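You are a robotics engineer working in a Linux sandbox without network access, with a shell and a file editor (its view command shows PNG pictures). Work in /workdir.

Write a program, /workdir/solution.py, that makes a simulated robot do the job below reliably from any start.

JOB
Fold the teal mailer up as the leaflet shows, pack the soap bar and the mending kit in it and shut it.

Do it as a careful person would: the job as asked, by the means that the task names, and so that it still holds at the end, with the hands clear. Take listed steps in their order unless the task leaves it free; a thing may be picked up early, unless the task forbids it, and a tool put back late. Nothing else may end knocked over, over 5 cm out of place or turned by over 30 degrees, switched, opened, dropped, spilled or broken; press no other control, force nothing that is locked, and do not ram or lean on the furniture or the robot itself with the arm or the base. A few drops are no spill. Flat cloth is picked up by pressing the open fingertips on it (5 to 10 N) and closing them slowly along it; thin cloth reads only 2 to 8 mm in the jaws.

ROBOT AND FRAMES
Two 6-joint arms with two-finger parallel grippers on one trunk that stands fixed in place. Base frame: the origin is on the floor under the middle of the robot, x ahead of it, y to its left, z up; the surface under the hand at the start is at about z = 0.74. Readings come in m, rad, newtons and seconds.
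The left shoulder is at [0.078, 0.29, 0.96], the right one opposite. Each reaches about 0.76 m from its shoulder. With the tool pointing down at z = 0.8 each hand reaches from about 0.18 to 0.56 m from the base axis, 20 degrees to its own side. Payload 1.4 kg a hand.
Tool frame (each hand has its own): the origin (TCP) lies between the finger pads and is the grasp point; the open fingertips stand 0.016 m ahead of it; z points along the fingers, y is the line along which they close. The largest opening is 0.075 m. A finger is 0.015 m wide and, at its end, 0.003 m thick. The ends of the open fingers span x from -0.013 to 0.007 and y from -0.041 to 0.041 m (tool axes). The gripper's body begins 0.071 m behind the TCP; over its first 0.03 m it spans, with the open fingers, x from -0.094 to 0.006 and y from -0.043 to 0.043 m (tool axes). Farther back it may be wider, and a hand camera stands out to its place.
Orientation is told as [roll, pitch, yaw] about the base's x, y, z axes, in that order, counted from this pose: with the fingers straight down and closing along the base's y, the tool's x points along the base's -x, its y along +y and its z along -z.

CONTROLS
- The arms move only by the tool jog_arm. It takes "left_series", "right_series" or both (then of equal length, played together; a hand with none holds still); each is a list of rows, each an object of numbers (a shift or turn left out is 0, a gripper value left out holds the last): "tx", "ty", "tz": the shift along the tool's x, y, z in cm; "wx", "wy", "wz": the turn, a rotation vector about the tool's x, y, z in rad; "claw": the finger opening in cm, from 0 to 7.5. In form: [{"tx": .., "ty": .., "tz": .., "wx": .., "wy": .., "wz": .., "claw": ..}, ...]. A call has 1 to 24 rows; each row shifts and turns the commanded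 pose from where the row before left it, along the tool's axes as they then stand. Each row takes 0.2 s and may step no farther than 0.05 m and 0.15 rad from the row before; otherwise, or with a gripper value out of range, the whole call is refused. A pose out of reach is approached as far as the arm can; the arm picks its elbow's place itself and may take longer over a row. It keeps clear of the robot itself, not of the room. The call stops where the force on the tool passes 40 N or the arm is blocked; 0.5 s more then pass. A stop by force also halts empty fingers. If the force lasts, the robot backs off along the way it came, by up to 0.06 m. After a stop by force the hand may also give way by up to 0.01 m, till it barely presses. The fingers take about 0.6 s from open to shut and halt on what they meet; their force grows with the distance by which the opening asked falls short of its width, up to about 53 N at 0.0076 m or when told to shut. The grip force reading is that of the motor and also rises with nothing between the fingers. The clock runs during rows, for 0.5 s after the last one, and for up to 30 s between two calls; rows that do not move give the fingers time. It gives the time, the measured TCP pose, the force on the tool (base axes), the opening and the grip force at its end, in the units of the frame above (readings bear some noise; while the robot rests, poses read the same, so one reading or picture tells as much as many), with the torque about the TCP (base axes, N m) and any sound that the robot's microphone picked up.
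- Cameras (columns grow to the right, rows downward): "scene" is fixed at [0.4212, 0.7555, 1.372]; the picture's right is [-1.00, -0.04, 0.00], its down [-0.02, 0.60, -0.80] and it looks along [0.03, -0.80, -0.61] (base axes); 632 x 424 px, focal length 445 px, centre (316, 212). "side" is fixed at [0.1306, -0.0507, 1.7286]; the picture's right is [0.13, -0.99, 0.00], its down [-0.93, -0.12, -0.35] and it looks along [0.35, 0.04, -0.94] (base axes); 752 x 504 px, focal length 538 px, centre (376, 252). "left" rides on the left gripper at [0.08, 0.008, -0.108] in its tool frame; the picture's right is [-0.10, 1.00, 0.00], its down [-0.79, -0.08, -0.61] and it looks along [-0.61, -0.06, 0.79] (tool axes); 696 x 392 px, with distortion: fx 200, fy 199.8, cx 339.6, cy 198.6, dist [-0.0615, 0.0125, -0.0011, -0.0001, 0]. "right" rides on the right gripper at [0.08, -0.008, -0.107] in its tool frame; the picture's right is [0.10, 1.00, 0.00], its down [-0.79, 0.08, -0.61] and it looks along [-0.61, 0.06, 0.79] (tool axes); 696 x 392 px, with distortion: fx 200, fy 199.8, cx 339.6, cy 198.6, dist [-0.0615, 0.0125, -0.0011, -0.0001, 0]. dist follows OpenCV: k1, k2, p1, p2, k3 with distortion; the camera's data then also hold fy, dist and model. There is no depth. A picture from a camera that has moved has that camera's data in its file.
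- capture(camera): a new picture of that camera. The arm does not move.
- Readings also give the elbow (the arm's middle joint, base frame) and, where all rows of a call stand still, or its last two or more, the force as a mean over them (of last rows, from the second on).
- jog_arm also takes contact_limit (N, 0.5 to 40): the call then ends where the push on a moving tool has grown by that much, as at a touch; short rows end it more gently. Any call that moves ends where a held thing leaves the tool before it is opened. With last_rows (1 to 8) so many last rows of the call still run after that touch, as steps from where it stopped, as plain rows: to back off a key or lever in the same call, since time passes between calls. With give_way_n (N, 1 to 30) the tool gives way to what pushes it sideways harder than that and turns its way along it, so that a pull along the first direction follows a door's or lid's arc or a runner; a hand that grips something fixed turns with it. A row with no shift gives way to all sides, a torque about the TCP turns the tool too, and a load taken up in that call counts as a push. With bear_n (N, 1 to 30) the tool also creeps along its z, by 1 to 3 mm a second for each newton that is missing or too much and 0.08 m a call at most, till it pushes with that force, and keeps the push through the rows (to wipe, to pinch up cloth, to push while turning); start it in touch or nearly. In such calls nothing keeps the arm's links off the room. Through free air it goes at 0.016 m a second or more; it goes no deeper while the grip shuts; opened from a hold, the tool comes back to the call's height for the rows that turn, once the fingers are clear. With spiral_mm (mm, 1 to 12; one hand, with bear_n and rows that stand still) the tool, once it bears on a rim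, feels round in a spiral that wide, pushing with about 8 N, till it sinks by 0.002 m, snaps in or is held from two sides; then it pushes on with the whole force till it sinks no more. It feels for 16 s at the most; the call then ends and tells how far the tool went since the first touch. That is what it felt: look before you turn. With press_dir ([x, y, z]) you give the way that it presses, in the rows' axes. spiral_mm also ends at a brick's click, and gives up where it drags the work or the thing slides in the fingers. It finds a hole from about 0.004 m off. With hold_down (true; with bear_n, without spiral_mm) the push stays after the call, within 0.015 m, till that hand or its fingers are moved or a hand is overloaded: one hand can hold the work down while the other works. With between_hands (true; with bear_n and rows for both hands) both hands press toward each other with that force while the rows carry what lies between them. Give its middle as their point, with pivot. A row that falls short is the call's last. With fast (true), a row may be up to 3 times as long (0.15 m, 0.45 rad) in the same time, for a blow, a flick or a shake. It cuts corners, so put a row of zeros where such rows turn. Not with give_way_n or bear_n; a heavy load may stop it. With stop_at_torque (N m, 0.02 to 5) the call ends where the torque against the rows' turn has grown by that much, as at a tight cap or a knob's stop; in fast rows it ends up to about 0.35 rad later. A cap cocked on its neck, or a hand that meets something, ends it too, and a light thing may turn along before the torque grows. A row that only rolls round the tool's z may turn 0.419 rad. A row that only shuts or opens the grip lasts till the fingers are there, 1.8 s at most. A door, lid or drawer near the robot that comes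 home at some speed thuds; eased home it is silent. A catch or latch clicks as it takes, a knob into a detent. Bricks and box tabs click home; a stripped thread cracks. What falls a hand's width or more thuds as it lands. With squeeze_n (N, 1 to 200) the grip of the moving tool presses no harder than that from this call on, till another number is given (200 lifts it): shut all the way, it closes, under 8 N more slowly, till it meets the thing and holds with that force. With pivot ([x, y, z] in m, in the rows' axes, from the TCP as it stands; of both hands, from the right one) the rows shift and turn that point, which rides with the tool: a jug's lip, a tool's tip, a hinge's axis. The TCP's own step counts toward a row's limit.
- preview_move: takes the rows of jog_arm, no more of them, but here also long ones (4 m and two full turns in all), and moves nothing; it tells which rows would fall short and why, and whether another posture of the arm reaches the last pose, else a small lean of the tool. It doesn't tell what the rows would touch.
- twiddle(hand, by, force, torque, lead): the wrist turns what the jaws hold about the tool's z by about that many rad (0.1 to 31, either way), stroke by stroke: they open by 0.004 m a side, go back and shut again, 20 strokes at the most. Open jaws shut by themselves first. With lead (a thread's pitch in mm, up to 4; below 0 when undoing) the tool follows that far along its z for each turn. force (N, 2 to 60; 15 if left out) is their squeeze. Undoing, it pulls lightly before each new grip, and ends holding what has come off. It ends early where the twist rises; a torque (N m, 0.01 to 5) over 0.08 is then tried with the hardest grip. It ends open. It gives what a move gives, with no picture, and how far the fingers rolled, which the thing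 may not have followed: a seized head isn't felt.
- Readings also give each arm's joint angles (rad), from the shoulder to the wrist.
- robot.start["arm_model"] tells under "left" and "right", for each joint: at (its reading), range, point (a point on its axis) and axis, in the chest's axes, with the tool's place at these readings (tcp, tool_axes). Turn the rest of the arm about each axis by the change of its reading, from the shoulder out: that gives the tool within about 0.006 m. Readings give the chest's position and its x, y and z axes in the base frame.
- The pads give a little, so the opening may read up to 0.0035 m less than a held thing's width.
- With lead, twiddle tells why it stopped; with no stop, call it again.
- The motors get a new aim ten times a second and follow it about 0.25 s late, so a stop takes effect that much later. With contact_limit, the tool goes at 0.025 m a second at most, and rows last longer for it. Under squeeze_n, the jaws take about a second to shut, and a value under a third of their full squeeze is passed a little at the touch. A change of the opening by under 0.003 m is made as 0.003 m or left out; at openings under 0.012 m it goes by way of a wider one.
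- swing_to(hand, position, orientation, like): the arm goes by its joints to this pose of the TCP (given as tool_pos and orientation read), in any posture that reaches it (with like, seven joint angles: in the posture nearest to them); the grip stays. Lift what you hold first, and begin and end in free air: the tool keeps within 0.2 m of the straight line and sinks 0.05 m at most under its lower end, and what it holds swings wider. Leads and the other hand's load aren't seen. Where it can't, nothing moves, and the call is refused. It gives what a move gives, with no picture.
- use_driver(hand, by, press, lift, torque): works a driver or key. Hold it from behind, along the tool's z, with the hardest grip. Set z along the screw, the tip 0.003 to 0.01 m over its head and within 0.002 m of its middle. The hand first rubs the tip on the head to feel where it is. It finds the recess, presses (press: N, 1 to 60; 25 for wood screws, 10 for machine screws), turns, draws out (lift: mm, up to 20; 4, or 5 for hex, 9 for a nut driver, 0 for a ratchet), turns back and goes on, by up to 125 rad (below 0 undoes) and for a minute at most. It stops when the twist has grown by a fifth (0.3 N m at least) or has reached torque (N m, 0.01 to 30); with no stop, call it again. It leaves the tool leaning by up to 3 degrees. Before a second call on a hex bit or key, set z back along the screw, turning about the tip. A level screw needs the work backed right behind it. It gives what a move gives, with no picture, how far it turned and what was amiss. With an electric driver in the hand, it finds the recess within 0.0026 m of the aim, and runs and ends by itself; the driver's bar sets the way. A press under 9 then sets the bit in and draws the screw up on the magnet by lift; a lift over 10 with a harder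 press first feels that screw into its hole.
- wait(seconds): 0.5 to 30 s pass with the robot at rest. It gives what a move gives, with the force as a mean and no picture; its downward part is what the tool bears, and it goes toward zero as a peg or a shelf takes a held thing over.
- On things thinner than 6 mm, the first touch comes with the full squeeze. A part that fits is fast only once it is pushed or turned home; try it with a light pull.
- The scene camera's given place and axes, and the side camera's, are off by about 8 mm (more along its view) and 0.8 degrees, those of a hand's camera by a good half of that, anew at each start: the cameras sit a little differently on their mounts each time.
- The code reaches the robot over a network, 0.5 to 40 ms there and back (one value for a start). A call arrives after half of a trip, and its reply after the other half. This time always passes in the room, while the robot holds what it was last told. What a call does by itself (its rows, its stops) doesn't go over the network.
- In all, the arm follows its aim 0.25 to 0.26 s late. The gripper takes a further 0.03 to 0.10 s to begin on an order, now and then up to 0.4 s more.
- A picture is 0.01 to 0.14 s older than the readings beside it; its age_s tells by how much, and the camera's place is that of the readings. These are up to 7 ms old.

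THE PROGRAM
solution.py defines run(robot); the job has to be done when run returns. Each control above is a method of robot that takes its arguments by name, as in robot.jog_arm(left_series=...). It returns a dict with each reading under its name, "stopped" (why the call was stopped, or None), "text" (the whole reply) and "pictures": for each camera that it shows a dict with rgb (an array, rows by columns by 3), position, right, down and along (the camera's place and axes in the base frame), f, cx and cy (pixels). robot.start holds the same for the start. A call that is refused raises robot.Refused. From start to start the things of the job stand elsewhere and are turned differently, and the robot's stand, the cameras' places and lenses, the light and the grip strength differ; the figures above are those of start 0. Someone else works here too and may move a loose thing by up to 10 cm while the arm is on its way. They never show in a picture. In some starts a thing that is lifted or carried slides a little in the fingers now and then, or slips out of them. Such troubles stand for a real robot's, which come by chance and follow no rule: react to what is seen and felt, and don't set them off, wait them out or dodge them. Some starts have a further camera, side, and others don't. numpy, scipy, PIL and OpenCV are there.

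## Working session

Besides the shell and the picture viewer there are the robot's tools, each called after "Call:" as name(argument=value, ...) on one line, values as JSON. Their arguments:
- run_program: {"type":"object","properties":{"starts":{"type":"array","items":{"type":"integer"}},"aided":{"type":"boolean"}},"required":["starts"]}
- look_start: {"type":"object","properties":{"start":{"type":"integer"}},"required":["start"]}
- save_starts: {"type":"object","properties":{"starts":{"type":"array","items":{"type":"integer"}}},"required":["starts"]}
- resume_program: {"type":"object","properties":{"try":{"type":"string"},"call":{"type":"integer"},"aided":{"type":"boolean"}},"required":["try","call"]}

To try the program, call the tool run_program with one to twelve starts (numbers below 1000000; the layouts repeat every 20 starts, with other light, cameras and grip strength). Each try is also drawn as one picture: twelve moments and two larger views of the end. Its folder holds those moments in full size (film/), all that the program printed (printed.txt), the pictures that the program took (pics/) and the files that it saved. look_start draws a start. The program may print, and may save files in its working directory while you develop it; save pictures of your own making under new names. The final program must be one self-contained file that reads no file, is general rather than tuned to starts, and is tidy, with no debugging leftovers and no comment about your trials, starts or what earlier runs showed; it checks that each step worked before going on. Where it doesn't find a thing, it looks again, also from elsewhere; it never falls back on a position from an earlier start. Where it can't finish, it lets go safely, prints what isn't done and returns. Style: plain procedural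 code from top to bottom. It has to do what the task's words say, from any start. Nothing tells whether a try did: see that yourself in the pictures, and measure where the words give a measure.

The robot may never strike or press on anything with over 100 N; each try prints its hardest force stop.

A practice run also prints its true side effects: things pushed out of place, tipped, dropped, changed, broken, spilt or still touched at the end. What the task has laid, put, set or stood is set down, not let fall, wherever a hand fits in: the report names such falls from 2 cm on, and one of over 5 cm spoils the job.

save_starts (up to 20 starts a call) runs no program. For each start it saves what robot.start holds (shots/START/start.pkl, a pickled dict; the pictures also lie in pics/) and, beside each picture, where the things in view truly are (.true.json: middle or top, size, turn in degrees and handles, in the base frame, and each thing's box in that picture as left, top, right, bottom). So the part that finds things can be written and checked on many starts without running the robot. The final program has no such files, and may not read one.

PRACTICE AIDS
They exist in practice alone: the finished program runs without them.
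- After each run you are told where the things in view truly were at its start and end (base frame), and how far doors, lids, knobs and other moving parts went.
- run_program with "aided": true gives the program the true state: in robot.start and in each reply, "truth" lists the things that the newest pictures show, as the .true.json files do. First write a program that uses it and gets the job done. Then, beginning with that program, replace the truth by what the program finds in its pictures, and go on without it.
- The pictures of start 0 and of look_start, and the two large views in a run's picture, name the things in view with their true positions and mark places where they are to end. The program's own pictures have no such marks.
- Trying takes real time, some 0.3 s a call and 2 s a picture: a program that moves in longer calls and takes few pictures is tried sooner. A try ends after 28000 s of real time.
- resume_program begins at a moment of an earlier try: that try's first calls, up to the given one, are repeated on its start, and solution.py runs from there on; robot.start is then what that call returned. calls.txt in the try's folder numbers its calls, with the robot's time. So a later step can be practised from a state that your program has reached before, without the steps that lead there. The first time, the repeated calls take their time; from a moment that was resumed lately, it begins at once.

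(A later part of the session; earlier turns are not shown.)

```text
truly, parts that move: teal mailer right front ear turns from 90 (shut) to 0 (open) degrees: -0 at the start, -78.3 to 170.9 on the way, 89.5 at the end; teal mailer right wall top turns from 90 (shut) to 0 (open) degrees: 0 at the start, 0 to 98.8 on the way, 81.7 at the end; teal mailer right inner wall turns from 90 (shut) to 0 (open) degrees: 0 at the start, 0 to 106.4 on the way, 97.6 at the end; teal mailer right outer wall turns from 90 (shut) to 0 (open) degrees: -0 at the start, -0.1 to 90.4 on the way, 89.6 at the end; teal mailer front wall turns from 90 (shut) to 0 (open) degrees: 0 at the start, 0 to 161.6 on the way, 89.2 at the end; teal mailer right back ear turns from 90 (shut) to 0 (open) degrees: 0 at the start, -77.5 to 172 on the way, 89.5 at the end; teal mailer back wall turns from 90 (shut) to 0 (open) degrees: -0 at the start, -0.4 to 161.4 on the way, 91.2 at the end; teal mailer right lid wing turns from 90 (shut) to 0 (open) degrees: 0 at the start, -1.6 to 172 on the way, 92.3 at the end
The mailer is folded, packed and shut.

start 16011: the program ran to its end; ended at 764 s after 403 calls; force stops 0; side effects: none; picture: runs/108_start16011/film.png
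truly, at the start (base frame, m): teal mailer middle [0.31, 0.07, 0.741], turned -103.0 degrees; soap bar middle [0.372, 0.368, 0.749], turned -44.0 degrees; teal mailer inside top [0.314, 0.07, 0.743], turned -103.0 degrees; mending kit middle [0.401, -0.325, 0.749], turned 58.0 degrees; teal mailer right wall top middle [0.276, -0.081, 0.741], turned to 0.0 degrees (shut 90.0, open 0.0); teal mailer right outer wall middle [0.284, -0.047, 0.741], turned to -0.0 degrees (shut 90.0, open 0.0); teal mailer right inner wall middle [0.268, -0.114, 0.741], turned to 0.0 degrees (shut 90.0, open 0.0); teal mailer right front ear middle [0.204, -0.017, 0.741], turned to -0.0 degrees (shut 90.0, open 0.0); teal mailer right back ear middle [0.368, -0.054, 0.741], turned to 0.0 degrees (shut 90.0, open 0.0); teal mailer left outer wall middle [0.337, 0.188, 0.741], turned to -0.0 degrees (shut 90.0, open 0.0); teal mailer front wall middle [0.227, 0.089, 0.741], turned to 0.0 degrees (shut 90.0, open 0.0); teal mailer left front ear middle [0.252, 0.195, 0.741], turned to -0.0 degrees (shut 90.0, open 0.0); teal mailer back wall middle [0.394, 0.052, 0.741], turned to -0.0 degrees (shut 90.0, open 0.0); teal mailer left wall top middle [0.344, 0.222, 0.741], turned to 0.0 degrees (shut 90.0, open 0.0); teal mailer right lid wing middle [0.453, -0.065, 0.741], turned to 0.0 degrees (shut 90.0, open 0.0); teal mailer left inner wall middle [0.352, 0.255, 0.741], turned to 0.0 degrees (shut 90.0, open 0.0)
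truly, at the end (base frame, m): teal mailer middle [0.402, 0.002, 0.741], turned -91.0 degrees; soap bar middle [0.412, 0.035, 0.752], turned 0.0 degrees; mending kit middle [0.409, -0.031, 0.752], turned 0.0 degrees; teal mailer right wall top middle [0.401, -0.083, 0.805], turned to 80.8 degrees (shut 90.0, open 0.0); teal mailer left wall top middle [0.403, 0.088, 0.805], turned to 80.5 degrees (shut 90.0, open 0.0); teal mailer right front ear middle [0.371, -0.082, 0.772], turned to 89.5 degrees (shut 90.0, open 0.0); teal mailer right outer wall middle [0.401, -0.086, 0.773], turned to 89.6 degrees (shut 90.0, open 0.0); teal mailer left front ear middle [0.373, 0.088, 0.772], turned to 89.5 degrees (shut 90.0, open 0.0); teal mailer right inner wall middle [0.401, -0.079, 0.775], turned to 98.5 degrees (shut 90.0, open 0.0); teal mailer left outer wall middle [0.403, 0.091, 0.773], turned to 89.6 degrees (shut 90.0, open 0.0); teal mailer right lid wing middle [0.403, -0.074, 0.779], turned to 91.9 degrees (shut 90.0, open 0.0); teal mailer left inner wall middle [0.403, 0.084, 0.775], turned to 98.8 degrees (shut 90.0, open 0.0); teal mailer left lid wing middle [0.404, 0.075, 0.779], turned to 100.6 degrees (shut 90.0, open 0.0); teal mailer left back ear middle [0.433, 0.087, 0.771], turned to 89.5 degrees (shut 90.0, open 0.0); teal mailer lid middle [0.403, 0.002, 0.802], turned to 91.3 degrees (shut 90.0, open 0.0); teal mailer front wall middle [0.348, 0.003, 0.773], turned to 89.2 degrees (shut 90.0, open 0.0)
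truly, parts that move: teal mailer right wall top turns from 90 (shut) to 0 (open) degrees: 0 at the start, 0 to 99 on the way, 80.8 at the end; teal mailer right outer wall turns from 90 (shut) to 0 (open) degrees: -0 at the start, -0 to 90.4 on the way, 89.6 at the end; teal mailer right inner wall turns from 90 (shut) to 0 (open) degrees: 0 at the start, 0 to 107.5 on the way, 98.5 at the end; teal mailer right front ear turns from 90 (shut) to 0 (open) degrees: -0 at the start, -76.4 to 172 on the way, 89.5 at the end; teal mailer right back ear turns from 90 (shut) to 0 (open) degrees: 0 at the start, -59 to 172 on the way, 89.5 at the end; teal mailer left outer wall turns from 90 (shut) to 0 (open) degrees: -0 at the start, -4.7 to 90.4 on the way, 89.6 at the end; teal mailer front wall turns from 90 (shut) to 0 (open) degrees: 0 at the start, 0 to 161.3 on the way, 89.2 at the end; teal mailer left front ear turns from 90 (shut) to 0 (open) degrees: -0 at the start, -76.4 to 168.5 on the way, 89.5 at the end
The mailer is folded, packed and shut.

start 17014: the program ran to its end; ended at 780 s after 408 calls; force stops 0; side effects: none; picture: runs/108_start17014/film.png
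truly, at the start (base frame, m): teal mailer middle [0.403, -0.073, 0.741], turned -56.0 degrees; soap bar middle [0.494, 0.331, 0.749], turned -108.0 degrees; teal mailer inside top [0.406, -0.071, 0.743], turned -56.0 degrees; mending kit middle [0.388, -0.345, 0.749], turned 26.0 degrees; teal mailer right front ear middle [0.395, -0.211, 0.741], turned to -0.0 degrees (shut 90.0, open 0.0); teal mailer front wall middle [0.333, -0.121, 0.741], turned to 0.0 degrees (shut 90.0, open 0.0); teal mailer left inner wall middle [0.297, 0.083, 0.741], turned to 0.0 degrees (shut 90.0, open 0.0); teal mailer right outer wall middle [0.471, -0.173, 0.741], turned to -0.0 degrees (shut 90.0, open 0.0); teal mailer left wall top middle [0.316, 0.055, 0.741], turned to 0.0 degrees (shut 90.0, open 0.0); teal mailer right wall top middle [0.49, -0.202, 0.741], turned to 0.0 degrees (shut 90.0, open 0.0); teal mailer left outer wall middle [0.336, 0.026, 0.741], turned to -0.0 degrees (shut 90.0, open 0.0); teal mailer left back ear middle [0.411, 0.064, 0.741], turned to 0.0 degrees (shut 90.0, open 0.0); teal mailer right inner wall middle [0.509, -0.23, 0.741], turned to 0.0 degrees (shut 90.0, open 0.0); teal mailer left front ear middle [0.272, -0.031, 0.741], turned to -0.0 degrees (shut 90.0, open 0.0); teal mailer right back ear middle [0.534, -0.116, 0.741], turned to 0.0 degrees (shut 90.0, open 0.0); teal mailer back wall middle [0.474, -0.025, 0.741], turned to -0.0 degrees (shut 90.0, open 0.0)
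truly, at the end (base frame, m): teal mailer middle [0.396, -0.002, 0.741], turned -91.0 degrees; teal mailer inside top [0.4, -0.002, 0.743], turned -91.0 degrees; mending kit middle [0.401, -0.035, 0.752], turned -1.0 degrees; teal mailer right wall top middle [0.395, -0.087, 0.805], turned to 81.3 degrees (shut 90.0, open 0.0); teal mailer left wall top middle [0.398, 0.083, 0.805], turned to 80.9 degrees (shut 90.0, open 0.0); teal mailer left front ear middle [0.367, 0.083, 0.772], turned to 89.5 degrees (shut 90.0, open 0.0); teal mailer right outer wall middle [0.394, -0.091, 0.773], turned to 89.6 degrees (shut 90.0, open 0.0); teal mailer left outer wall middle [0.398, 0.086, 0.773], turned to 89.6 degrees (shut 90.0, open 0.0); teal mailer right inner wall middle [0.395, -0.084, 0.775], turned to 98.0 degrees (shut 90.0, open 0.0); teal mailer right lid wing middle [0.396, -0.078, 0.779], turned to 91.6 degrees (shut 90.0, open 0.0); teal mailer left inner wall middle [0.398, 0.079, 0.775], turned to 98.4 degrees (shut 90.0, open 0.0); teal mailer left lid wing middle [0.399, 0.074, 0.779], turned to 92.2 degrees (shut 90.0, open 0.0); teal mailer left back ear middle [0.427, 0.082, 0.771], turned to 89.5 degrees (shut 90.0, open 0.0); teal mailer lid middle [0.396, -0.002, 0.802], turned to 91.3 degrees (shut 90.0, open 0.0); teal mailer front wall middle [0.342, -0.001, 0.773], turned to 89.2 degrees (shut 90.0, open 0.0); teal mailer tuck flap middle [0.345, -0.001, 0.772], turned to 88.3 degrees (shut 90.0, open 0.0)
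truly, parts that move: teal mailer right front ear turns from 90 (shut) to 0 (open) degrees: -0 at the start, -52.4 to 170.6 on the way, 89.5 at the end; teal mailer front wall turns from 90 (shut) to 0 (open) degrees: 0 at the start, 0 to 154.8 on the way, 89.2 at the end; teal mailer left inner wall turns from 90 (shut) to 0 (open) degrees: 0 at the start, 0 to 110.2 on the way, 98.4 at the end; teal mailer right outer wall turns from 90 (shut) to 0 (open) degrees: -0 at the start, -0 to 90.4 on the way, 89.6 at the end; teal mailer left wall top turns from 90 (shut) to 0 (open) degrees: 0 at the start, 0 to 97.4 on the way, 80.9 at the end; teal mailer right wall top turns from 90 (shut) to 0 (open) degrees: 0 at the start, 0 to 99.3 on the way, 81.3 at the end; teal mailer left outer wall turns from 90 (shut) to 0 (open) degrees: -0 at the start, -0.4 to 90.4 on the way, 89.6 at the end; teal mailer left back ear turns from 90 (shut) to 0 (open) degrees: 0 at the start, -76.6 to 172 on the way, 89.5 at the end
The mailer is folded, packed and shut.

start 18016: the program ran to its end; ended at 779 s after 411 calls; force stops 0; side effects: none; picture: runs/108_start18016/film.png
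truly, at the start (base frame, m): teal mailer middle [0.457, -0.006, 0.741], turned -56.0 degrees; soap bar middle [0.514, 0.326, 0.749], turned -2.0 degrees; teal mailer inside top [0.461, -0.004, 0.743], turned -56.0 degrees; mending kit middle [0.47, -0.229, 0.749], turned 117.0 degrees; striped t-shirt middle [0.568, -0.66, 0.772], its own corners (two of the hem, then the upper outer ends) [[0.489, -0.665, 0.741], [0.561, -0.656, 0.741], [0.618, -0.759, 0.741], [0.514, -0.584, 0.741]], the middle of its top edge [0.652, -0.683, 0.745], 20% lying open; teal mailer left inner wall middle [0.351, 0.15, 0.741], turned to 0.0 degrees (shut 90.0, open 0.0); teal mailer left wall top middle [0.37, 0.122, 0.741], turned to 0.0 degrees (shut 90.0, open 0.0); teal mailer right front ear middle [0.449, -0.143, 0.741], turned to -0.0 degrees (shut 90.0, open 0.0)
truly, at the end (base frame, m): teal mailer middle [0.399, -0.003, 0.741], turned -92.0 degrees; soap bar middle [0.41, 0.03, 0.752], turned -2.0 degrees; teal mailer inside top [0.403, -0.003, 0.743], turned -92.0 degrees; mending kit middle [0.406, -0.038, 0.752], turned 178.0 degrees; teal mailer right wall top middle [0.397, -0.088, 0.805], turned to 82.2 degrees (shut 90.0, open 0.0); teal mailer left wall top middle [0.402, 0.082, 0.805], turned to 80.3 degrees (shut 90.0, open 0.0); teal mailer right front ear middle [0.366, -0.087, 0.772], turned to 89.5 degrees (shut 90.0, open 0.0); teal mailer right outer wall middle [0.397, -0.092, 0.773], turned to 89.6 degrees (shut 90.0, open 0.0); teal mailer left front ear middle [0.371, 0.083, 0.772], turned to 89.5 degrees (shut 90.0, open 0.0); teal mailer right lid wing middle [0.398, -0.08, 0.779], turned to 91.7 degrees (shut 90.0, open 0.0); teal mailer right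 inner wall middle [0.397, -0.085, 0.774], turned to 97.1 degrees (shut 90.0, open 0.0); teal mailer left outer wall middle [0.402, 0.085, 0.773], turned to 89.6 degrees (shut 90.0, open 0.0); teal mailer left inner wall middle [0.402, 0.078, 0.775], turned to 98.9 degrees (shut 90.0, open 0.0); teal mailer left lid wing middle [0.403, 0.073, 0.779], turned to 92.3 degrees (shut 90.0, open 0.0); teal mailer right back ear middle [0.426, -0.089, 0.771], turned to 89.5 degrees (shut 90.0, open 0.0); teal mailer left back ear middle [0.432, 0.081, 0.771], turned to 89.5 degrees (shut 90.0, open 0.0)
truly, parts that move: teal mailer left inner wall turns from 90 (shut) to 0 (open) degrees: 0 at the start, 0 to 111.1 on the way, 98.9 at the end; teal mailer left wall top turns from 90 (shut) to 0 (open) degrees: 0 at the start, 0 to 96 on the way, 80.3 at the end; teal mailer right front ear turns from 90 (shut) to 0 (open) degrees: -0 at the start, -74.5 to 168.2 on the way, 89.5 at the end; teal mailer left outer wall turns from 90 (shut) to 0 (open) degrees: -0 at the start, -1.1 to 90.4 on the way, 89.6 at the end; teal mailer left back ear turns from 90 (shut) to 0 (open) degrees: 0 at the start, -72.7 to 172 on the way, 89.5 at the end; teal mailer front wall turns from 90 (shut) to 0 (open) degrees: 0 at the start, 0 to 160.9 on the way, 89.2 at the end; teal mailer left lid wing turns from 90 (shut) to 0 (open) degrees: 0 at the start, 0 to 172 on the way, 92.3 at the end; teal mailer left front ear turns from 90 (shut) to 0 (open) degrees: -0 at the start, -74.5 to 166.1 on the way, 89.5 at the end
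The mailer is folded, packed and shut.

start 19018: the program ran to its end; ended at 815 s after 428 calls; force stops 0; side effects: none; picture: runs/108_start19018/film.png
truly, at the start (base frame, m): teal mailer middle [0.42, -0.008, 0.741], turned -65.0 degrees; soap bar middle [0.531, 0.243, 0.749], turned -164.0 degrees; teal mailer inside top [0.424, -0.007, 0.743], turned -65.0 degrees; mending kit middle [0.503, -0.423, 0.749], turned -58.0 degrees; teal mailer left front ear middle [0.298, 0.054, 0.741], turned to -0.0 degrees (shut 90.0, open 0.0); teal mailer left outer wall middle [0.369, 0.1, 0.741], turned to -0.0 degrees (shut 90.0, open 0.0); teal mailer left wall top middle [0.354, 0.132, 0.741], turned to 0.0 degrees (shut 90.0, open 0.0); teal mailer left inner wall middle [0.34, 0.163, 0.741], turned to 0.0 degrees (shut 90.0, open 0.0); teal mailer left back ear middle [0.45, 0.126, 0.741], turned to 0.0 degrees (shut 90.0, open 0.0); teal mailer front wall middle [0.343, -0.045, 0.741], turned to 0.0 degrees (shut 90.0, open 0.0); teal mailer back wall middle [0.498, 0.028, 0.741], turned to -0.0 degrees (shut 90.0, open 0.0); teal mailer left lid wing middle [0.531, 0.154, 0.741], turned to 0.0 degrees (shut 90.0, open 0.0); teal mailer right front ear middle [0.39, -0.143, 0.741], turned to -0.0 degrees (shut 90.0, open 0.0); teal mailer lid middle [0.573, 0.064, 0.741], turned to -0.0 degrees (shut 90.0, open 0.0); teal mailer right outer wall middle [0.471, -0.117, 0.741], turned to -0.0 degrees (shut 90.0, open 0.0); teal mailer right back ear middle [0.542, -0.071, 0.741], turned to 0.0 degrees (shut 90.0, open 0.0)
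truly, at the end (base frame, m): teal mailer middle [0.392, -0.001, 0.741], turned -90.0 degrees; soap bar middle [0.4, 0.03, 0.752], turned -180.0 degrees; teal mailer inside top [0.396, -0.001, 0.743], turned -90.0 degrees; mending kit middle [0.398, -0.034, 0.752], turned -1.0 degrees; teal mailer right wall top middle [0.392, -0.086, 0.805], turned to 81.7 degrees (shut 90.0, open 0.0); teal mailer left wall top middle [0.392, 0.084, 0.805], turned to 81.2 degrees (shut 90.0, open 0.0); teal mailer right front ear middle [0.362, -0.086, 0.772], turned to 89.5 degrees (shut 90.0, open 0.0); teal mailer left front ear middle [0.362, 0.084, 0.772], turned to 89.5 degrees (shut 90.0, open 0.0); teal mailer right outer wall middle [0.392, -0.089, 0.773], turned to 89.6 degrees (shut 90.0, open 0.0); teal mailer left outer wall middle [0.392, 0.088, 0.773], turned to 89.6 degrees (shut 90.0, open 0.0); teal mailer right inner wall middle [0.392, -0.082, 0.775], turned to 97.6 degrees (shut 90.0, open 0.0); teal mailer right lid wing middle [0.394, -0.077, 0.779], turned to 91.8 degrees (shut 90.0, open 0.0); teal mailer left inner wall middle [0.392, 0.081, 0.775], turned to 98.1 degrees (shut 90.0, open 0.0); teal mailer left lid wing middle [0.394, 0.075, 0.779], turned to 91.7 degrees (shut 90.0, open 0.0); teal mailer right back ear middle [0.422, -0.086, 0.771], turned to 89.5 degrees (shut 90.0, open 0.0); teal mailer left back ear middle [0.422, 0.084, 0.771], turned to 89.5 degrees (shut 90.0, open 0.0)
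truly, parts that move: teal mailer left front ear turns from 90 (shut) to 0 (open) degrees: -0 at the start, -72.9 to 167 on the way, 89.5 at the end; teal mailer left outer wall turns from 90 (shut) to 0 (open) degrees: -0 at the start, -4.9 to 90.4 on the way, 89.6 at the end; teal mailer left wall top turns from 90 (shut) to 0 (open) degrees: 0 at the start, 0 to 97.7 on the way, 81.2 at the end; teal mailer left inner wall turns from 90 (shut) to 0 (open) degrees: 0 at the start, 0 to 110.8 on the way, 98.1 at the end; teal mailer left back ear turns from 90 (shut) to 0 (open) degrees: 0 at the start, -77.3 to 172 on the way, 89.5 at the end; teal mailer front wall turns from 90 (shut) to 0 (open) degrees: 0 at the start, 0 to 160.9 on the way, 89.2 at the end; teal mailer back wall turns from 90 (shut) to 0 (open) degrees: -0 at the start, -1.3 to 161.3 on the way, 91.2 at the end; teal mailer left lid wing turns from 90 (shut) to 0 (open) degrees: 0 at the start, 0 to 172 on the way, 91.7 at the end
The mailer is folded, packed and shut.

start 20019: the program ran to its end; ended at 793 s after 413 calls; force stops 0; side effects: none; picture: runs/108_start20019/film.png
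truly, at the start (base frame, m): teal mailer middle [0.467, 0.099, 0.741], turned -80.0 degrees; soap bar middle [0.467, 0.484, 0.749], turned -141.0 degrees; teal mailer inside top [0.471, 0.099, 0.743], turned -80.0 degrees; mending kit middle [0.45, -0.254, 0.749], turned -58.0 degrees; teal mailer left front ear middle [0.366, 0.192, 0.741], turned to -0.0 degrees (shut 90.0, open 0.0); teal mailer left wall top middle [0.441, 0.251, 0.741], turned to 0.0 degrees (shut 90.0, open 0.0); teal mailer left inner wall middle [0.435, 0.285, 0.741], turned to 0.0 degrees (shut 90.0, open 0.0); teal mailer left outer wall middle [0.447, 0.217, 0.741], turned to -0.0 degrees (shut 90.0, open 0.0); teal mailer front wall middle [0.383, 0.084, 0.741], turned to 0.0 degrees (shut 90.0, open 0.0); teal mailer left back ear middle [0.532, 0.22, 0.741], turned to 0.0 degrees (shut 90.0, open 0.0); teal mailer back wall middle [0.551, 0.113, 0.741], turned to -0.0 degrees (shut 90.0, open 0.0); teal mailer right front ear middle [0.402, -0.023, 0.741], turned to -0.0 degrees (shut 90.0, open 0.0); teal mailer left lid wing middle [0.617, 0.226, 0.741], turned to 0.0 degrees (shut 90.0, open 0.0); teal mailer right outer wall middle [0.487, -0.02, 0.741], turned to -0.0 degrees (shut 90.0, open 0.0); striped t-shirt middle [0.568, -0.611, 0.772], its own corners (two of the hem, then the upper outer ends) [[0.489, -0.615, 0.741], [0.561, -0.607, 0.741], [0.617, -0.709, 0.741], [0.513, -0.534, 0.741]], the middle of its top edge [0.652, -0.633, 0.745], 20% lying open; teal mailer lid middle [0.634, 0.127, 0.741], turned to -0.0 degrees (shut 90.0, open 0.0)
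truly, at the end (base frame, m): teal mailer middle [0.391, -0.005, 0.741], turned -93.0 degrees; soap bar middle [0.402, 0.027, 0.752], turned 177.0 degrees; teal mailer inside top [0.395, -0.005, 0.743], turned -93.0 degrees; mending kit middle [0.397, -0.035, 0.752], turned -4.0 degrees; teal mailer right wall top middle [0.386, -0.09, 0.805], turned to 80.9 degrees (shut 90.0, open 0.0); teal mailer left wall top middle [0.395, 0.08, 0.805], turned to 81.0 degrees (shut 90.0, open 0.0); teal mailer right front ear middle [0.356, -0.088, 0.772], turned to 89.5 degrees (shut 90.0, open 0.0); teal mailer right outer wall middle [0.386, -0.093, 0.773], turned to 89.6 degrees (shut 90.0, open 0.0); teal mailer left front ear middle [0.365, 0.082, 0.772], turned to 89.5 degrees (shut 90.0, open 0.0); teal mailer left outer wall middle [0.395, 0.084, 0.773], turned to 89.6 degrees (shut 90.0, open 0.0); teal mailer right inner wall middle [0.386, -0.086, 0.775], turned to 98.3 degrees (shut 90.0, open 0.0); teal mailer right lid wing middle [0.388, -0.077, 0.779], turned to 100.6 degrees (shut 90.0, open 0.0); teal mailer left inner wall middle [0.395, 0.077, 0.775], turned to 98.2 degrees (shut 90.0, open 0.0); teal mailer left lid wing middle [0.396, 0.068, 0.779], turned to 100.5 degrees (shut 90.0, open 0.0); teal mailer right back ear middle [0.416, -0.091, 0.771], turned to 89.5 degrees (shut 90.0, open 0.0); teal mailer left back ear middle [0.425, 0.079, 0.771], turned to 89.5 degrees (shut 90.0, open 0.0)
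truly, parts that move: teal mailer left front ear turns from 90 (shut) to 0 (open) degrees: -0 at the start, -44.2 to 168.4 on the way, 89.5 at the end; teal mailer left wall top turns from 90 (shut) to 0 (open) degrees: 0 at the start, 0 to 96.7 on the way, 81 at the end; teal mailer left inner wall turns from 90 (shut) to 0 (open) degrees: 0 at the start, 0 to 111.2 on the way, 98.2 at the end; teal mailer left outer wall turns from 90 (shut) to 0 (open) degrees: -0 at the start, -0.8 to 90.4 on the way, 89.6 at the end; teal mailer front wall turns from 90 (shut) to 0 (open) degrees: 0 at the start, 0 to 152.4 on the way, 89.2 at the end; teal mailer left back ear turns from 90 (shut) to 0 (open) degrees: 0 at the start, -76.9 to 172 on the way, 89.5 at the end; teal mailer back wall turns from 90 (shut) to 0 (open) degrees: -0 at the start, -0.4 to 161.3 on the way, 91.2 at the end; teal mailer right front ear turns from 90 (shut) to 0 (open) degrees: -0 at the start, -44.2 to 171 on the way, 89.5 at the end
The mailer is folded, packed and shut.

start 21002: the program ran to its end; ended at 758 s after 407 calls; force stops 0; side effects: none; picture: runs/108_start21002/film.png
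truly, at the start (base frame, m): teal mailer middle [0.393, -0.157, 0.741], turned -78.0 degrees; soap bar middle [0.365, 0.246, 0.749], turned 29.0 degrees; teal mailer inside top [0.397, -0.156, 0.743], turned -78.0 degrees; mending kit middle [0.381, -0.439, 0.749], turned 48.0 degrees; teal mailer right front ear middle [0.334, -0.281, 0.741], turned to -0.0 degrees (shut 90.0, open 0.0); teal mailer left front ear middle [0.288, -0.069, 0.741], turned to -0.0 degrees (shut 90.0, open 0.0); teal mailer right outer wall middle [0.418, -0.274, 0.741], turned to -0.0 degrees (shut 90.0, open 0.0); teal mailer right wall top middle [0.426, -0.309, 0.741], turned to 0.0 degrees (shut 90.0, open 0.0); teal mailer left inner wall middle [0.353, 0.028, 0.741], turned to 0.0 degrees (shut 90.0, open 0.0); teal mailer left wall top middle [0.36, -0.006, 0.741], turned to 0.0 degrees (shut 90.0, open 0.0); teal mailer right inner wall middle [0.433, -0.342, 0.741], turned to 0.0 degrees (shut 90.0, open 0.0); teal mailer left outer wall middle [0.368, -0.04, 0.741], turned to -0.0 degrees (shut 90.0, open 0.0); teal mailer front wall middle [0.31, -0.175, 0.741], turned to 0.0 degrees (shut 90.0, open 0.0); teal mailer right back ear middle [0.498, -0.246, 0.741], turned to 0.0 degrees (shut 90.0, open 0.0); teal mailer left back ear middle [0.452, -0.033, 0.741], turned to 0.0 degrees (shut 90.0, open 0.0); teal mailer back wall middle [0.477, -0.139, 0.741], turned to -0.0 degrees (shut 90.0, open 0.0)
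truly, at the end (base frame, m): teal mailer middle [0.389, 0.005, 0.741], turned -91.0 degrees; soap bar middle [0.398, 0.033, 0.752], turned 0.0 degrees; teal mailer inside top [0.393, 0.005, 0.743], turned -91.0 degrees; mending kit middle [0.394, -0.027, 0.752], turned -1.0 degrees; teal mailer right wall top middle [0.387, -0.08, 0.805], turned to 82.3 degrees (shut 90.0, open 0.0); teal mailer left wall top middle [0.39, 0.091, 0.805], turned to 80.8 degrees (shut 90.0, open 0.0); teal mailer right outer wall middle [0.387, -0.083, 0.773], turned to 89.6 degrees (shut 90.0, open 0.0); teal mailer right front ear middle [0.356, -0.079, 0.772], turned to 89.5 degrees (shut 90.0, open 0.0); teal mailer right inner wall middle [0.387, -0.076, 0.774], turned to 97.0 degrees (shut 90.0, open 0.0); teal mailer left front ear middle [0.36, 0.091, 0.772], turned to 89.5 degrees (shut 90.0, open 0.0); teal mailer right lid wing middle [0.388, -0.07, 0.779], turned to 92.8 degrees (shut 90.0, open 0.0); teal mailer left outer wall middle [0.391, 0.094, 0.773], turned to 89.6 degrees (shut 90.0, open 0.0); teal mailer left inner wall middle [0.39, 0.087, 0.775], turned to 98.5 degrees (shut 90.0, open 0.0); teal mailer left lid wing middle [0.391, 0.078, 0.779], turned to 100.6 degrees (shut 90.0, open 0.0); teal mailer right back ear middle [0.416, -0.08, 0.771], turned to 89.5 degrees (shut 90.0, open 0.0); teal mailer left back ear middle [0.42, 0.09, 0.771], turned to 89.5 degrees (shut 90.0, open 0.0)
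truly, parts that move: teal mailer right front ear turns from 90 (shut) to 0 (open) degrees: -0 at the start, -77.5 to 171.1 on the way, 89.5 at the end; teal mailer left front ear turns from 90 (shut) to 0 (open) degrees: -0 at the start, -77.5 to 165.1 on the way, 89.5 at the end; teal mailer right outer wall turns from 90 (shut) to 0 (open) degrees: -0 at the start, -0 to 90.4 on the way, 89.6 at the end; teal mailer right wall top turns from 90 (shut) to 0 (open) degrees: 0 at the start, 0 to 99.4 on the way, 82.3 at the end; teal mailer left inner wall turns from 90 (shut) to 0 (open) degrees: 0 at the start, 0 to 111 on the way, 98.5 at the end; teal mailer left wall top turns from 90 (shut) to 0 (open) degrees: 0 at the start, -0.2 to 97.6 on the way, 80.8 at the end; teal mailer right inner wall turns from 90 (shut) to 0 (open) degrees: 0 at the start, 0 to 100.1 on the way, 97 at the end; teal mailer left outer wall turns from 90 (shut) to 0 (open) degrees: -0 at the start, -0.7 to 90.4 on the way, 89.6 at the end
The mailer is folded, packed and shut.

start 22003: the program ran to its end; ended at 751 s after 392 calls; force stops 0; side effects: none; picture: runs/108_start22003/film.png
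truly, at the start (base frame, m): teal mailer middle [0.275, 0.007, 0.741], turned -104.0 degrees; soap bar middle [0.402, 0.251, 0.749], turned -63.0 degrees; teal mailer inside top [0.279, 0.006, 0.743], turned -104.0 degrees; mending kit middle [0.37, -0.348, 0.749], turned 110.0 degrees; teal mailer left outer wall middle [0.303, 0.123, 0.741], turned to -0.0 degrees (shut 90.0, open 0.0); teal mailer left wall top middle [0.311, 0.157, 0.741], turned to 0.0 degrees (shut 90.0, open 0.0); teal mailer left inner wall middle [0.319, 0.19, 0.741], turned to 0.0 degrees (shut 90.0, open 0.0); teal mailer left back ear middle [0.382, 0.092, 0.741], turned to 0.0 degrees (shut 90.0, open 0.0); teal mailer left front ear middle [0.219, 0.132, 0.741], turned to -0.0 degrees (shut 90.0, open 0.0); teal mailer back wall middle [0.358, -0.014, 0.741], turned to -0.0 degrees (shut 90.0, open 0.0); teal mailer front wall middle [0.192, 0.027, 0.741], turned to 0.0 degrees (shut 90.0, open 0.0); teal mailer left lid wing middle [0.463, 0.064, 0.741], turned to 0.0 degrees (shut 90.0, open 0.0); teal mailer lid middle [0.44, -0.033, 0.741], turned to -0.0 degrees (shut 90.0, open 0.0); teal mailer right outer wall middle [0.247, -0.11, 0.741], turned to -0.0 degrees (shut 90.0, open 0.0); teal mailer right back ear middle [0.331, -0.119, 0.741], turned to 0.0 degrees (shut 90.0, open 0.0); teal mailer right front ear middle [0.168, -0.079, 0.741], turned to -0.0 degrees (shut 90.0, open 0.0)
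truly, at the end (base frame, m): teal mailer middle [0.388, 0.001, 0.741], turned -91.0 degrees; soap bar middle [0.398, 0.032, 0.752], turned -1.0 degrees; teal mailer inside top [0.392, 0.001, 0.743], turned -91.0 degrees; mending kit middle [0.395, -0.031, 0.752], turned 179.0 degrees; teal mailer right wall top middle [0.386, -0.084, 0.805], turned to 81.2 degrees (shut 90.0, open 0.0); teal mailer left wall top middle [0.389, 0.086, 0.805], turned to 80.1 degrees (shut 90.0, open 0.0); teal mailer right front ear middle [0.356, -0.084, 0.772], turned to 89.5 degrees (shut 90.0, open 0.0); teal mailer right outer wall middle [0.386, -0.087, 0.773], turned to 89.6 degrees (shut 90.0, open 0.0); teal mailer left front ear middle [0.358, 0.087, 0.772], turned to 89.5 degrees (shut 90.0, open 0.0); teal mailer left outer wall middle [0.389, 0.09, 0.773], turned to 89.6 degrees (shut 90.0, open 0.0); teal mailer right inner wall middle [0.387, -0.08, 0.775], turned to 98.1 degrees (shut 90.0, open 0.0); teal mailer right lid wing middle [0.388, -0.075, 0.779], turned to 91.5 degrees (shut 90.0, open 0.0); teal mailer left inner wall middle [0.389, 0.082, 0.775], turned to 99.2 degrees (shut 90.0, open 0.0); teal mailer left lid wing middle [0.39, 0.074, 0.779], turned to 100.5 degrees (shut 90.0, open 0.0); teal mailer right back ear middle [0.416, -0.085, 0.771], turned to 89.5 degrees (shut 90.0, open 0.0); teal mailer left back ear middle [0.419, 0.086, 0.771], turned to 89.5 degrees (shut 90.0, open 0.0)
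truly, parts that move: teal mailer left outer wall turns from 90 (shut) to 0 (open) degrees: -0 at the start, -1.9 to 90.4 on the way, 89.6 at the end; teal mailer left wall top turns from 90 (shut) to 0 (open) degrees: 0 at the start, 0 to 92.6 on the way, 80.1 at the end; teal mailer left inner wall turns from 90 (shut) to 0 (open) degrees: 0 at the start, 0 to 110.9 on the way, 99.2 at the end; teal mailer left back ear turns from 90 (shut) to 0 (open) degrees: 0 at the start, -72.1 to 172 on the way, 89.5 at the end; teal mailer left front ear turns from 90 (shut) to 0 (open) degrees: -0 at the start, -76.7 to 166 on the way, 89.5 at the end; teal mailer back wall turns from 90 (shut) to 0 (open) degrees: -0 at the start, -0.4 to 160.9 on the way, 91.2 at the end; teal mailer front wall turns from 90 (shut) to 0 (open) degrees: 0 at the start, 0 to 161.3 on the way, 89.2 at the end; teal mailer left lid wing turns from 90 (shut) to 0 (open) degrees: 0 at the start, 0 to 172 on the way, 100.5 at the end
The mailer is folded, packed and shut.

start 23008: the program ran to its end; ended at 769 s after 402 calls; force stops 0; side effects: none; picture: runs/108_start23008/film.png
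truly, at the start (base frame, m): teal mailer middle [0.351, 0.05, 0.741], turned -69.0 degrees; soap bar middle [0.454, 0.414, 0.749], turned 111.0 degrees; teal mailer inside top [0.355, 0.051, 0.743], turned -69.0 degrees; mending kit middle [0.421, -0.242, 0.749], turned -20.0 degrees; teal mailer left outer wall middle [0.309, 0.162, 0.741], turned to -0.0 degrees (shut 90.0, open 0.0); teal mailer left back ear middle [0.392, 0.181, 0.741], turned to 0.0 degrees (shut 90.0, open 0.0); teal mailer right front ear middle [0.311, -0.082, 0.741], turned to -0.0 degrees (shut 90.0, open 0.0); teal mailer left wall top middle [0.297, 0.195, 0.741], turned to 0.0 degrees (shut 90.0, open 0.0); teal mailer front wall middle [0.272, 0.02, 0.741], turned to 0.0 degrees (shut 90.0, open 0.0); teal mailer left inner wall middle [0.285, 0.227, 0.741], turned to 0.0 degrees (shut 90.0, open 0.0); teal mailer right outer wall middle [0.394, -0.063, 0.741], turned to -0.0 degrees (shut 90.0, open 0.0); teal mailer left front ear middle [0.234, 0.122, 0.741], turned to -0.0 degrees (shut 90.0, open 0.0); teal mailer left lid wing middle [0.475, 0.203, 0.741], turned to 0.0 degrees (shut 90.0, open 0.0); teal mailer back wall middle [0.432, 0.08, 0.741], turned to -0.0 degrees (shut 90.0, open 0.0); teal mailer right wall top middle [0.406, -0.095, 0.741], turned to 0.0 degrees (shut 90.0, open 0.0); teal mailer right inner wall middle [0.418, -0.127, 0.741], turned to 0.0 degrees (shut 90.0, open 0.0)
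truly, at the end (base frame, m): teal mailer middle [0.398, 0.001, 0.741], turned -91.0 degrees; soap bar middle [0.408, 0.03, 0.752], turned 179.0 degrees; mending kit middle [0.405, -0.032, 0.752], turned -1.0 degrees; teal mailer right wall top middle [0.396, -0.084, 0.805], turned to 81.8 degrees (shut 90.0, open 0.0); teal mailer left wall top middle [0.399, 0.086, 0.805], turned to 80.9 degrees (shut 90.0, open 0.0); teal mailer left front ear middle [0.369, 0.086, 0.772], turned to 89.5 degrees (shut 90.0, open 0.0); teal mailer right front ear middle [0.366, -0.084, 0.772], turned to 89.5 degrees (shut 90.0, open 0.0); teal mailer right outer wall middle [0.396, -0.088, 0.773], turned to 89.6 degrees (shut 90.0, open 0.0); teal mailer left outer wall middle [0.399, 0.089, 0.773], turned to 89.6 degrees (shut 90.0, open 0.0); teal mailer right inner wall middle [0.396, -0.081, 0.775], turned to 97.4 degrees (shut 90.0, open 0.0); teal mailer right lid wing middle [0.397, -0.075, 0.779], turned to 92.8 degrees (shut 90.0, open 0.0); teal mailer left inner wall middle [0.399, 0.082, 0.775], turned to 98.4 degrees (shut 90.0, open 0.0); teal mailer left lid wing middle [0.4, 0.073, 0.779], turned to 100.7 degrees (shut 90.0, open 0.0); teal mailer left back ear middle [0.429, 0.085, 0.771], turned to 89.5 degrees (shut 90.0, open 0.0); teal mailer lid middle [0.398, 0.001, 0.802], turned to 91.3 degrees (shut 90.0, open 0.0); teal mailer front wall middle [0.343, 0.002, 0.773], turned to 89.2 degrees (shut 90.0, open 0.0)
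truly, parts that move: teal mailer left outer wall turns from 90 (shut) to 0 (open) degrees: -0 at the start, -0.4 to 90.4 on the way, 89.6 at the end; teal mailer left back ear turns from 90 (shut) to 0 (open) degrees: 0 at the start, -78 to 172 on the way, 89.5 at the end; teal mailer right front ear turns from 90 (shut) to 0 (open) degrees: -0 at the start, -77.5 to 170.5 on the way, 89.5 at the end; teal mailer left wall top turns from 90 (shut) to 0 (open) degrees: 0 at the start, 0 to 98.2 on the way, 80.9 at the end; teal mailer front wall turns from 90 (shut) to 0 (open) degrees: 0 at the start, 0 to 161.4 on the way, 89.2 at the end; teal mailer left inner wall turns from 90 (shut) to 0 (open) degrees: 0 at the start, 0 to 111.6 on the way, 98.4 at the end; teal mailer right outer wall turns from 90 (shut) to 0 (open) degrees: -0 at the start, -0 to 90.4 on the way, 89.6 at the end; teal mailer left front ear turns from 90 (shut) to 0 (open) degrees: -0 at the start, -77.5 to 166.4 on the way, 89.5 at the end
The mailer is folded, packed and shut.

start 24001: the program ran to its end; ended at 931 s after 502 calls; force stops 0; side effects: none; picture: runs/108_start24001/film.png
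truly, at the start (base frame, m): teal mailer middle [0.387, 0.164, 0.741], turned -119.0 degrees; soap bar middle [0.389, 0.405, 0.749], turned -18.0 degrees; teal mailer inside top [0.391, 0.162, 0.743], turned -119.0 degrees; mending kit middle [0.44, -0.246, 0.749], turned 104.0 degrees; teal mailer front wall middle [0.312, 0.204, 0.741], turned to 0.0 degrees (shut 90.0, open 0.0); teal mailer left front ear middle [0.365, 0.299, 0.741], turned to -0.0 degrees (shut 90.0, open 0.0); teal mailer left outer wall middle [0.445, 0.269, 0.741], turned to -0.0 degrees (shut 90.0, open 0.0); teal mailer right front ear middle [0.261, 0.108, 0.741], turned to -0.0 degrees (shut 90.0, open 0.0); teal mailer left wall top middle [0.461, 0.3, 0.741], turned to 0.0 degrees (shut 90.0, open 0.0); teal mailer right outer wall middle [0.33, 0.058, 0.741], turned to -0.0 degrees (shut 90.0, open 0.0); teal mailer left inner wall middle [0.478, 0.33, 0.741], turned to 0.0 degrees (shut 90.0, open 0.0); teal mailer back wall middle [0.463, 0.123, 0.741], turned to -0.0 degrees (shut 90.0, open 0.0); teal mailer left back ear middle [0.513, 0.219, 0.741], turned to 0.0 degrees (shut 90.0, open 0.0); teal mailer right wall top middle [0.313, 0.028, 0.741], turned to 0.0 degrees (shut 90.0, open 0.0); teal mailer right back ear middle [0.409, 0.028, 0.741], turned to 0.0 degrees (shut 90.0, open 0.0); teal mailer right inner wall middle [0.297, -0.002, 0.741], turned to 0.0 degrees (shut 90.0, open 0.0)
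truly, at the end (base frame, m): teal mailer middle [0.389, 0.002, 0.741], turned -90.0 degrees; soap bar middle [0.394, 0.032, 0.752], turned 0.0 degrees; teal mailer inside top [0.393, 0.002, 0.743], turned -90.0 degrees; teal mailer right wall top middle [0.389, -0.083, 0.805], turned to 80.5 degrees (shut 90.0, open 0.0); teal mailer left wall top middle [0.389, 0.087, 0.805], turned to 80.9 degrees (shut 90.0, open 0.0); teal mailer left front ear middle [0.359, 0.087, 0.772], turned to 89.5 degrees (shut 90.0, open 0.0); teal mailer right front ear middle [0.358, -0.083, 0.772], turned to 89.5 degrees (shut 90.0, open 0.0); teal mailer right outer wall middle [0.389, -0.087, 0.773], turned to 89.6 degrees (shut 90.0, open 0.0); teal mailer left outer wall middle [0.389, 0.09, 0.773], turned to 89.6 degrees (shut 90.0, open 0.0); teal mailer right inner wall middle [0.389, -0.08, 0.775], turned to 98.8 degrees (shut 90.0, open 0.0); teal mailer right lid wing middle [0.39, -0.074, 0.779], turned to 93.5 degrees (shut 90.0, open 0.0); teal mailer left inner wall middle [0.389, 0.083, 0.775], turned to 98.3 degrees (shut 90.0, open 0.0); teal mailer left lid wing middle [0.39, 0.078, 0.779], turned to 91.7 degrees (shut 90.0, open 0.0); teal mailer right back ear middle [0.419, -0.083, 0.771], turned to 89.5 degrees (shut 90.0, open 0.0); teal mailer left back ear middle [0.419, 0.087, 0.771], turned to 89.5 degrees (shut 90.0, open 0.0); teal mailer lid middle [0.39, 0.002, 0.802], turned to 91.3 degrees (shut 90.0, open 0.0)
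truly, parts that move: teal mailer front wall turns from 90 (shut) to 0 (open) degrees: 0 at the start, 0 to 161.8 on the way, 89.2 at the end; teal mailer left front ear turns from 90 (shut) to 0 (open) degrees: -0 at the start, -78.9 to 163.8 on the way, 89.5 at the end; teal mailer left outer wall turns from 90 (shut) to 0 (open) degrees: -0 at the start, -4.9 to 90.4 on the way, 89.6 at the end; teal mailer right front ear turns from 90 (shut) to 0 (open) degrees: -0 at the start, -78.9 to 172 on the way, 89.5 at the end; teal mailer left wall top turns from 90 (shut) to 0 (open) degrees: 0 at the start, 0 to 96.5 on the way, 80.9 at the end; teal mailer right outer wall turns from 90 (shut) to 0 (open) degrees: -0 at the start, -0.1 to 90.4 on the way, 89.6 at the end; teal mailer left inner wall turns from 90 (shut) to 0 (open) degrees: 0 at the start, 0 to 111 on the way, 98.3 at the end; teal mailer back wall turns from 90 (shut) to 0 (open) degrees: -0 at the start, -0.4 to 161.3 on the way, 91.2 at the end
The mailer is folded, packed and shut.
```

```bash
cd /workdir; cmp solution.py dev/main.py && echo same; ls runs | grep ^108; ls runs/108_start13000 runs/108_start13000/film; for d in runs/108_*; do echo "$d: $(cat $d/printed.txt | tr '\n' '|')"; done
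```

```text
same
108_start13000
108_start14007
108_start15009
108_start16011
108_start17014
108_start18016
108_start19018
108_start20019
108_start21002
108_start22003
108_start23008
108_start24001
runs/108_start13000:
calls.txt
film
film.png
pics
printed.txt
solution.py

runs/108_start13000/film:
00_0s.png
01_22s.png
02_59s.png
03_82s.png
04_131s.png
05_167s.png
06_239s.png
07_298s.png
08_414s.png
09_516s.png
10_676s.png
11_743s.png
runs/108_start13000: The mailer is folded, packed and shut.|
runs/108_start14007: The mailer is folded, packed and shut.|
runs/108_start15009: The mailer is folded, packed and shut.|
runs/108_start16011: The mailer is folded, packed and shut.|
runs/108_start17014: The mailer is folded, packed and shut.|
runs/108_start18016: The mailer is folded, packed and shut.|
runs/108_start19018: The mailer is folded, packed and shut.|
runs/108_start20019: The mailer is folded, packed and shut.|
runs/108_start21002: The mailer is folded, packed and shut.|
runs/108_start22003: The mailer is folded, packed and shut.|
runs/108_start23008: The mailer is folded, packed and shut.|
runs/108_start24001: The mailer is folded, packed and shut.|
```

```bash
cd /workdir; python - <<'EOF'
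import glob,cv2,numpy as np
tiles=[]
for d in sorted(glob.glob('runs/108_*')):
    im=cv2.imread(sorted(glob.glob(d+'/film/11_*'))[0]); h,w=im.shape[:2]
    t=cv2.resize(im,(400,int(400*h/w)),interpolation=cv2.INTER_AREA); cv2.putText(t,d.split('start')[1],(4,20),0,0.7,(0,0,255),2); tiles.append(t)
print(im.shape)
cv2.imwrite('v/end108.png',np.vstack([np.hstack(tiles[i:i+4]) for i in range(0,12,4)]))
EOF
ls runs/108_start24001/pics | wc -l; ls runs/108_start24001/pics | grep png | tail -40 | tr '\n' ' '; grep -n -i 'stop\|force' runs/108_start14007/calls.txt | head -5 | cut -c1-300; head -3 runs/108_start14007/calls.txt | cut -c1-200
```

```text
(400, 640, 3)
258
347_left.png 356_left.png 357_right.png 362_right.png 375_left.png 376_right.png 381_right.png 396_right.png 407_left.png 408_right.png 410_left.png 411_right.png 417_left.png 418_right.png 420_left.png 422_left.png 427_right.png 428_left.png 437_left.png 440_left.png 441_right.png 443_right.png 445_right.png 450_left.png 451_right.png 457_right.png 460_left.png 461_right.png 466_left.png 484_left.png 485_right.png 489_right.png 507_left.png 508_right.png 512_right.png 524_left.png 525_right.png 529_right.png 555_left.png 556_right.png 1 0.2 s capture
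2 0.2 s capture
3 0.3 s capture
```

View /workdir/v/end108.png

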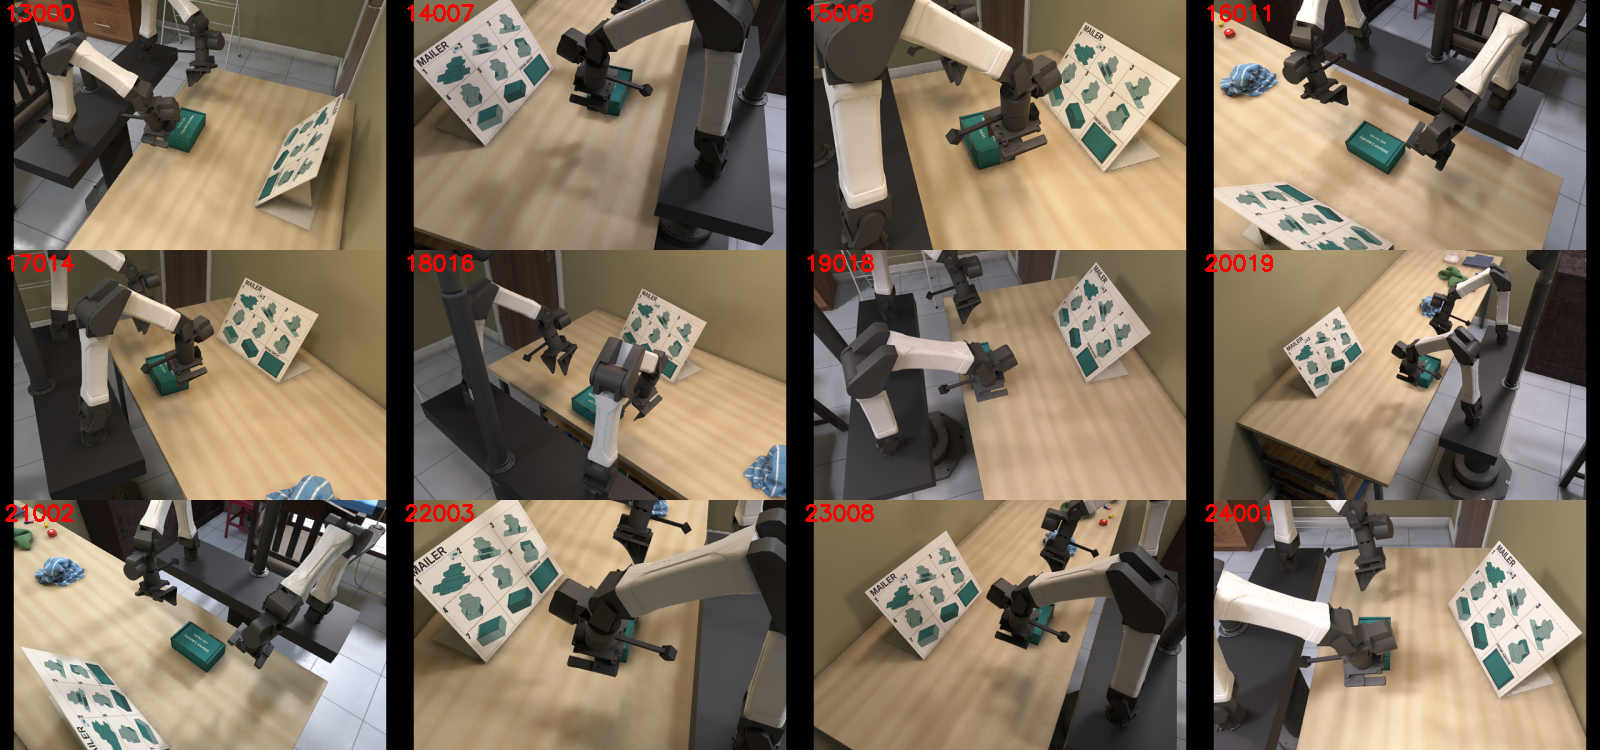

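```bash
cd /workdir; python - <<'EOF'
import glob,cv2,numpy as np
rows=[]
for d in sorted(glob.glob('runs/108_*')):
    L=sorted(glob.glob(d+'/pics/*_left.png')); 
    def crop(f,tag):
        im=cv2.imread(f); t=im[40:330,250:620]; t=cv2.resize(t,(266,208),interpolation=cv2.INTER_AREA); cv2.putText(t,tag,(4,18),0,0.55,(0,0,255),2); return t
    n=d.split('start')[1]
    rows.append(np.hstack([crop(L[-2],n+' before'),crop(L[-1],n+' end')]))
cv2.imwrite('v/end108b.png',np.vstack([np.hstack(rows[i:i+3]) for i in range(0,12,3)]))
EOF
```

```text
(no output)
```

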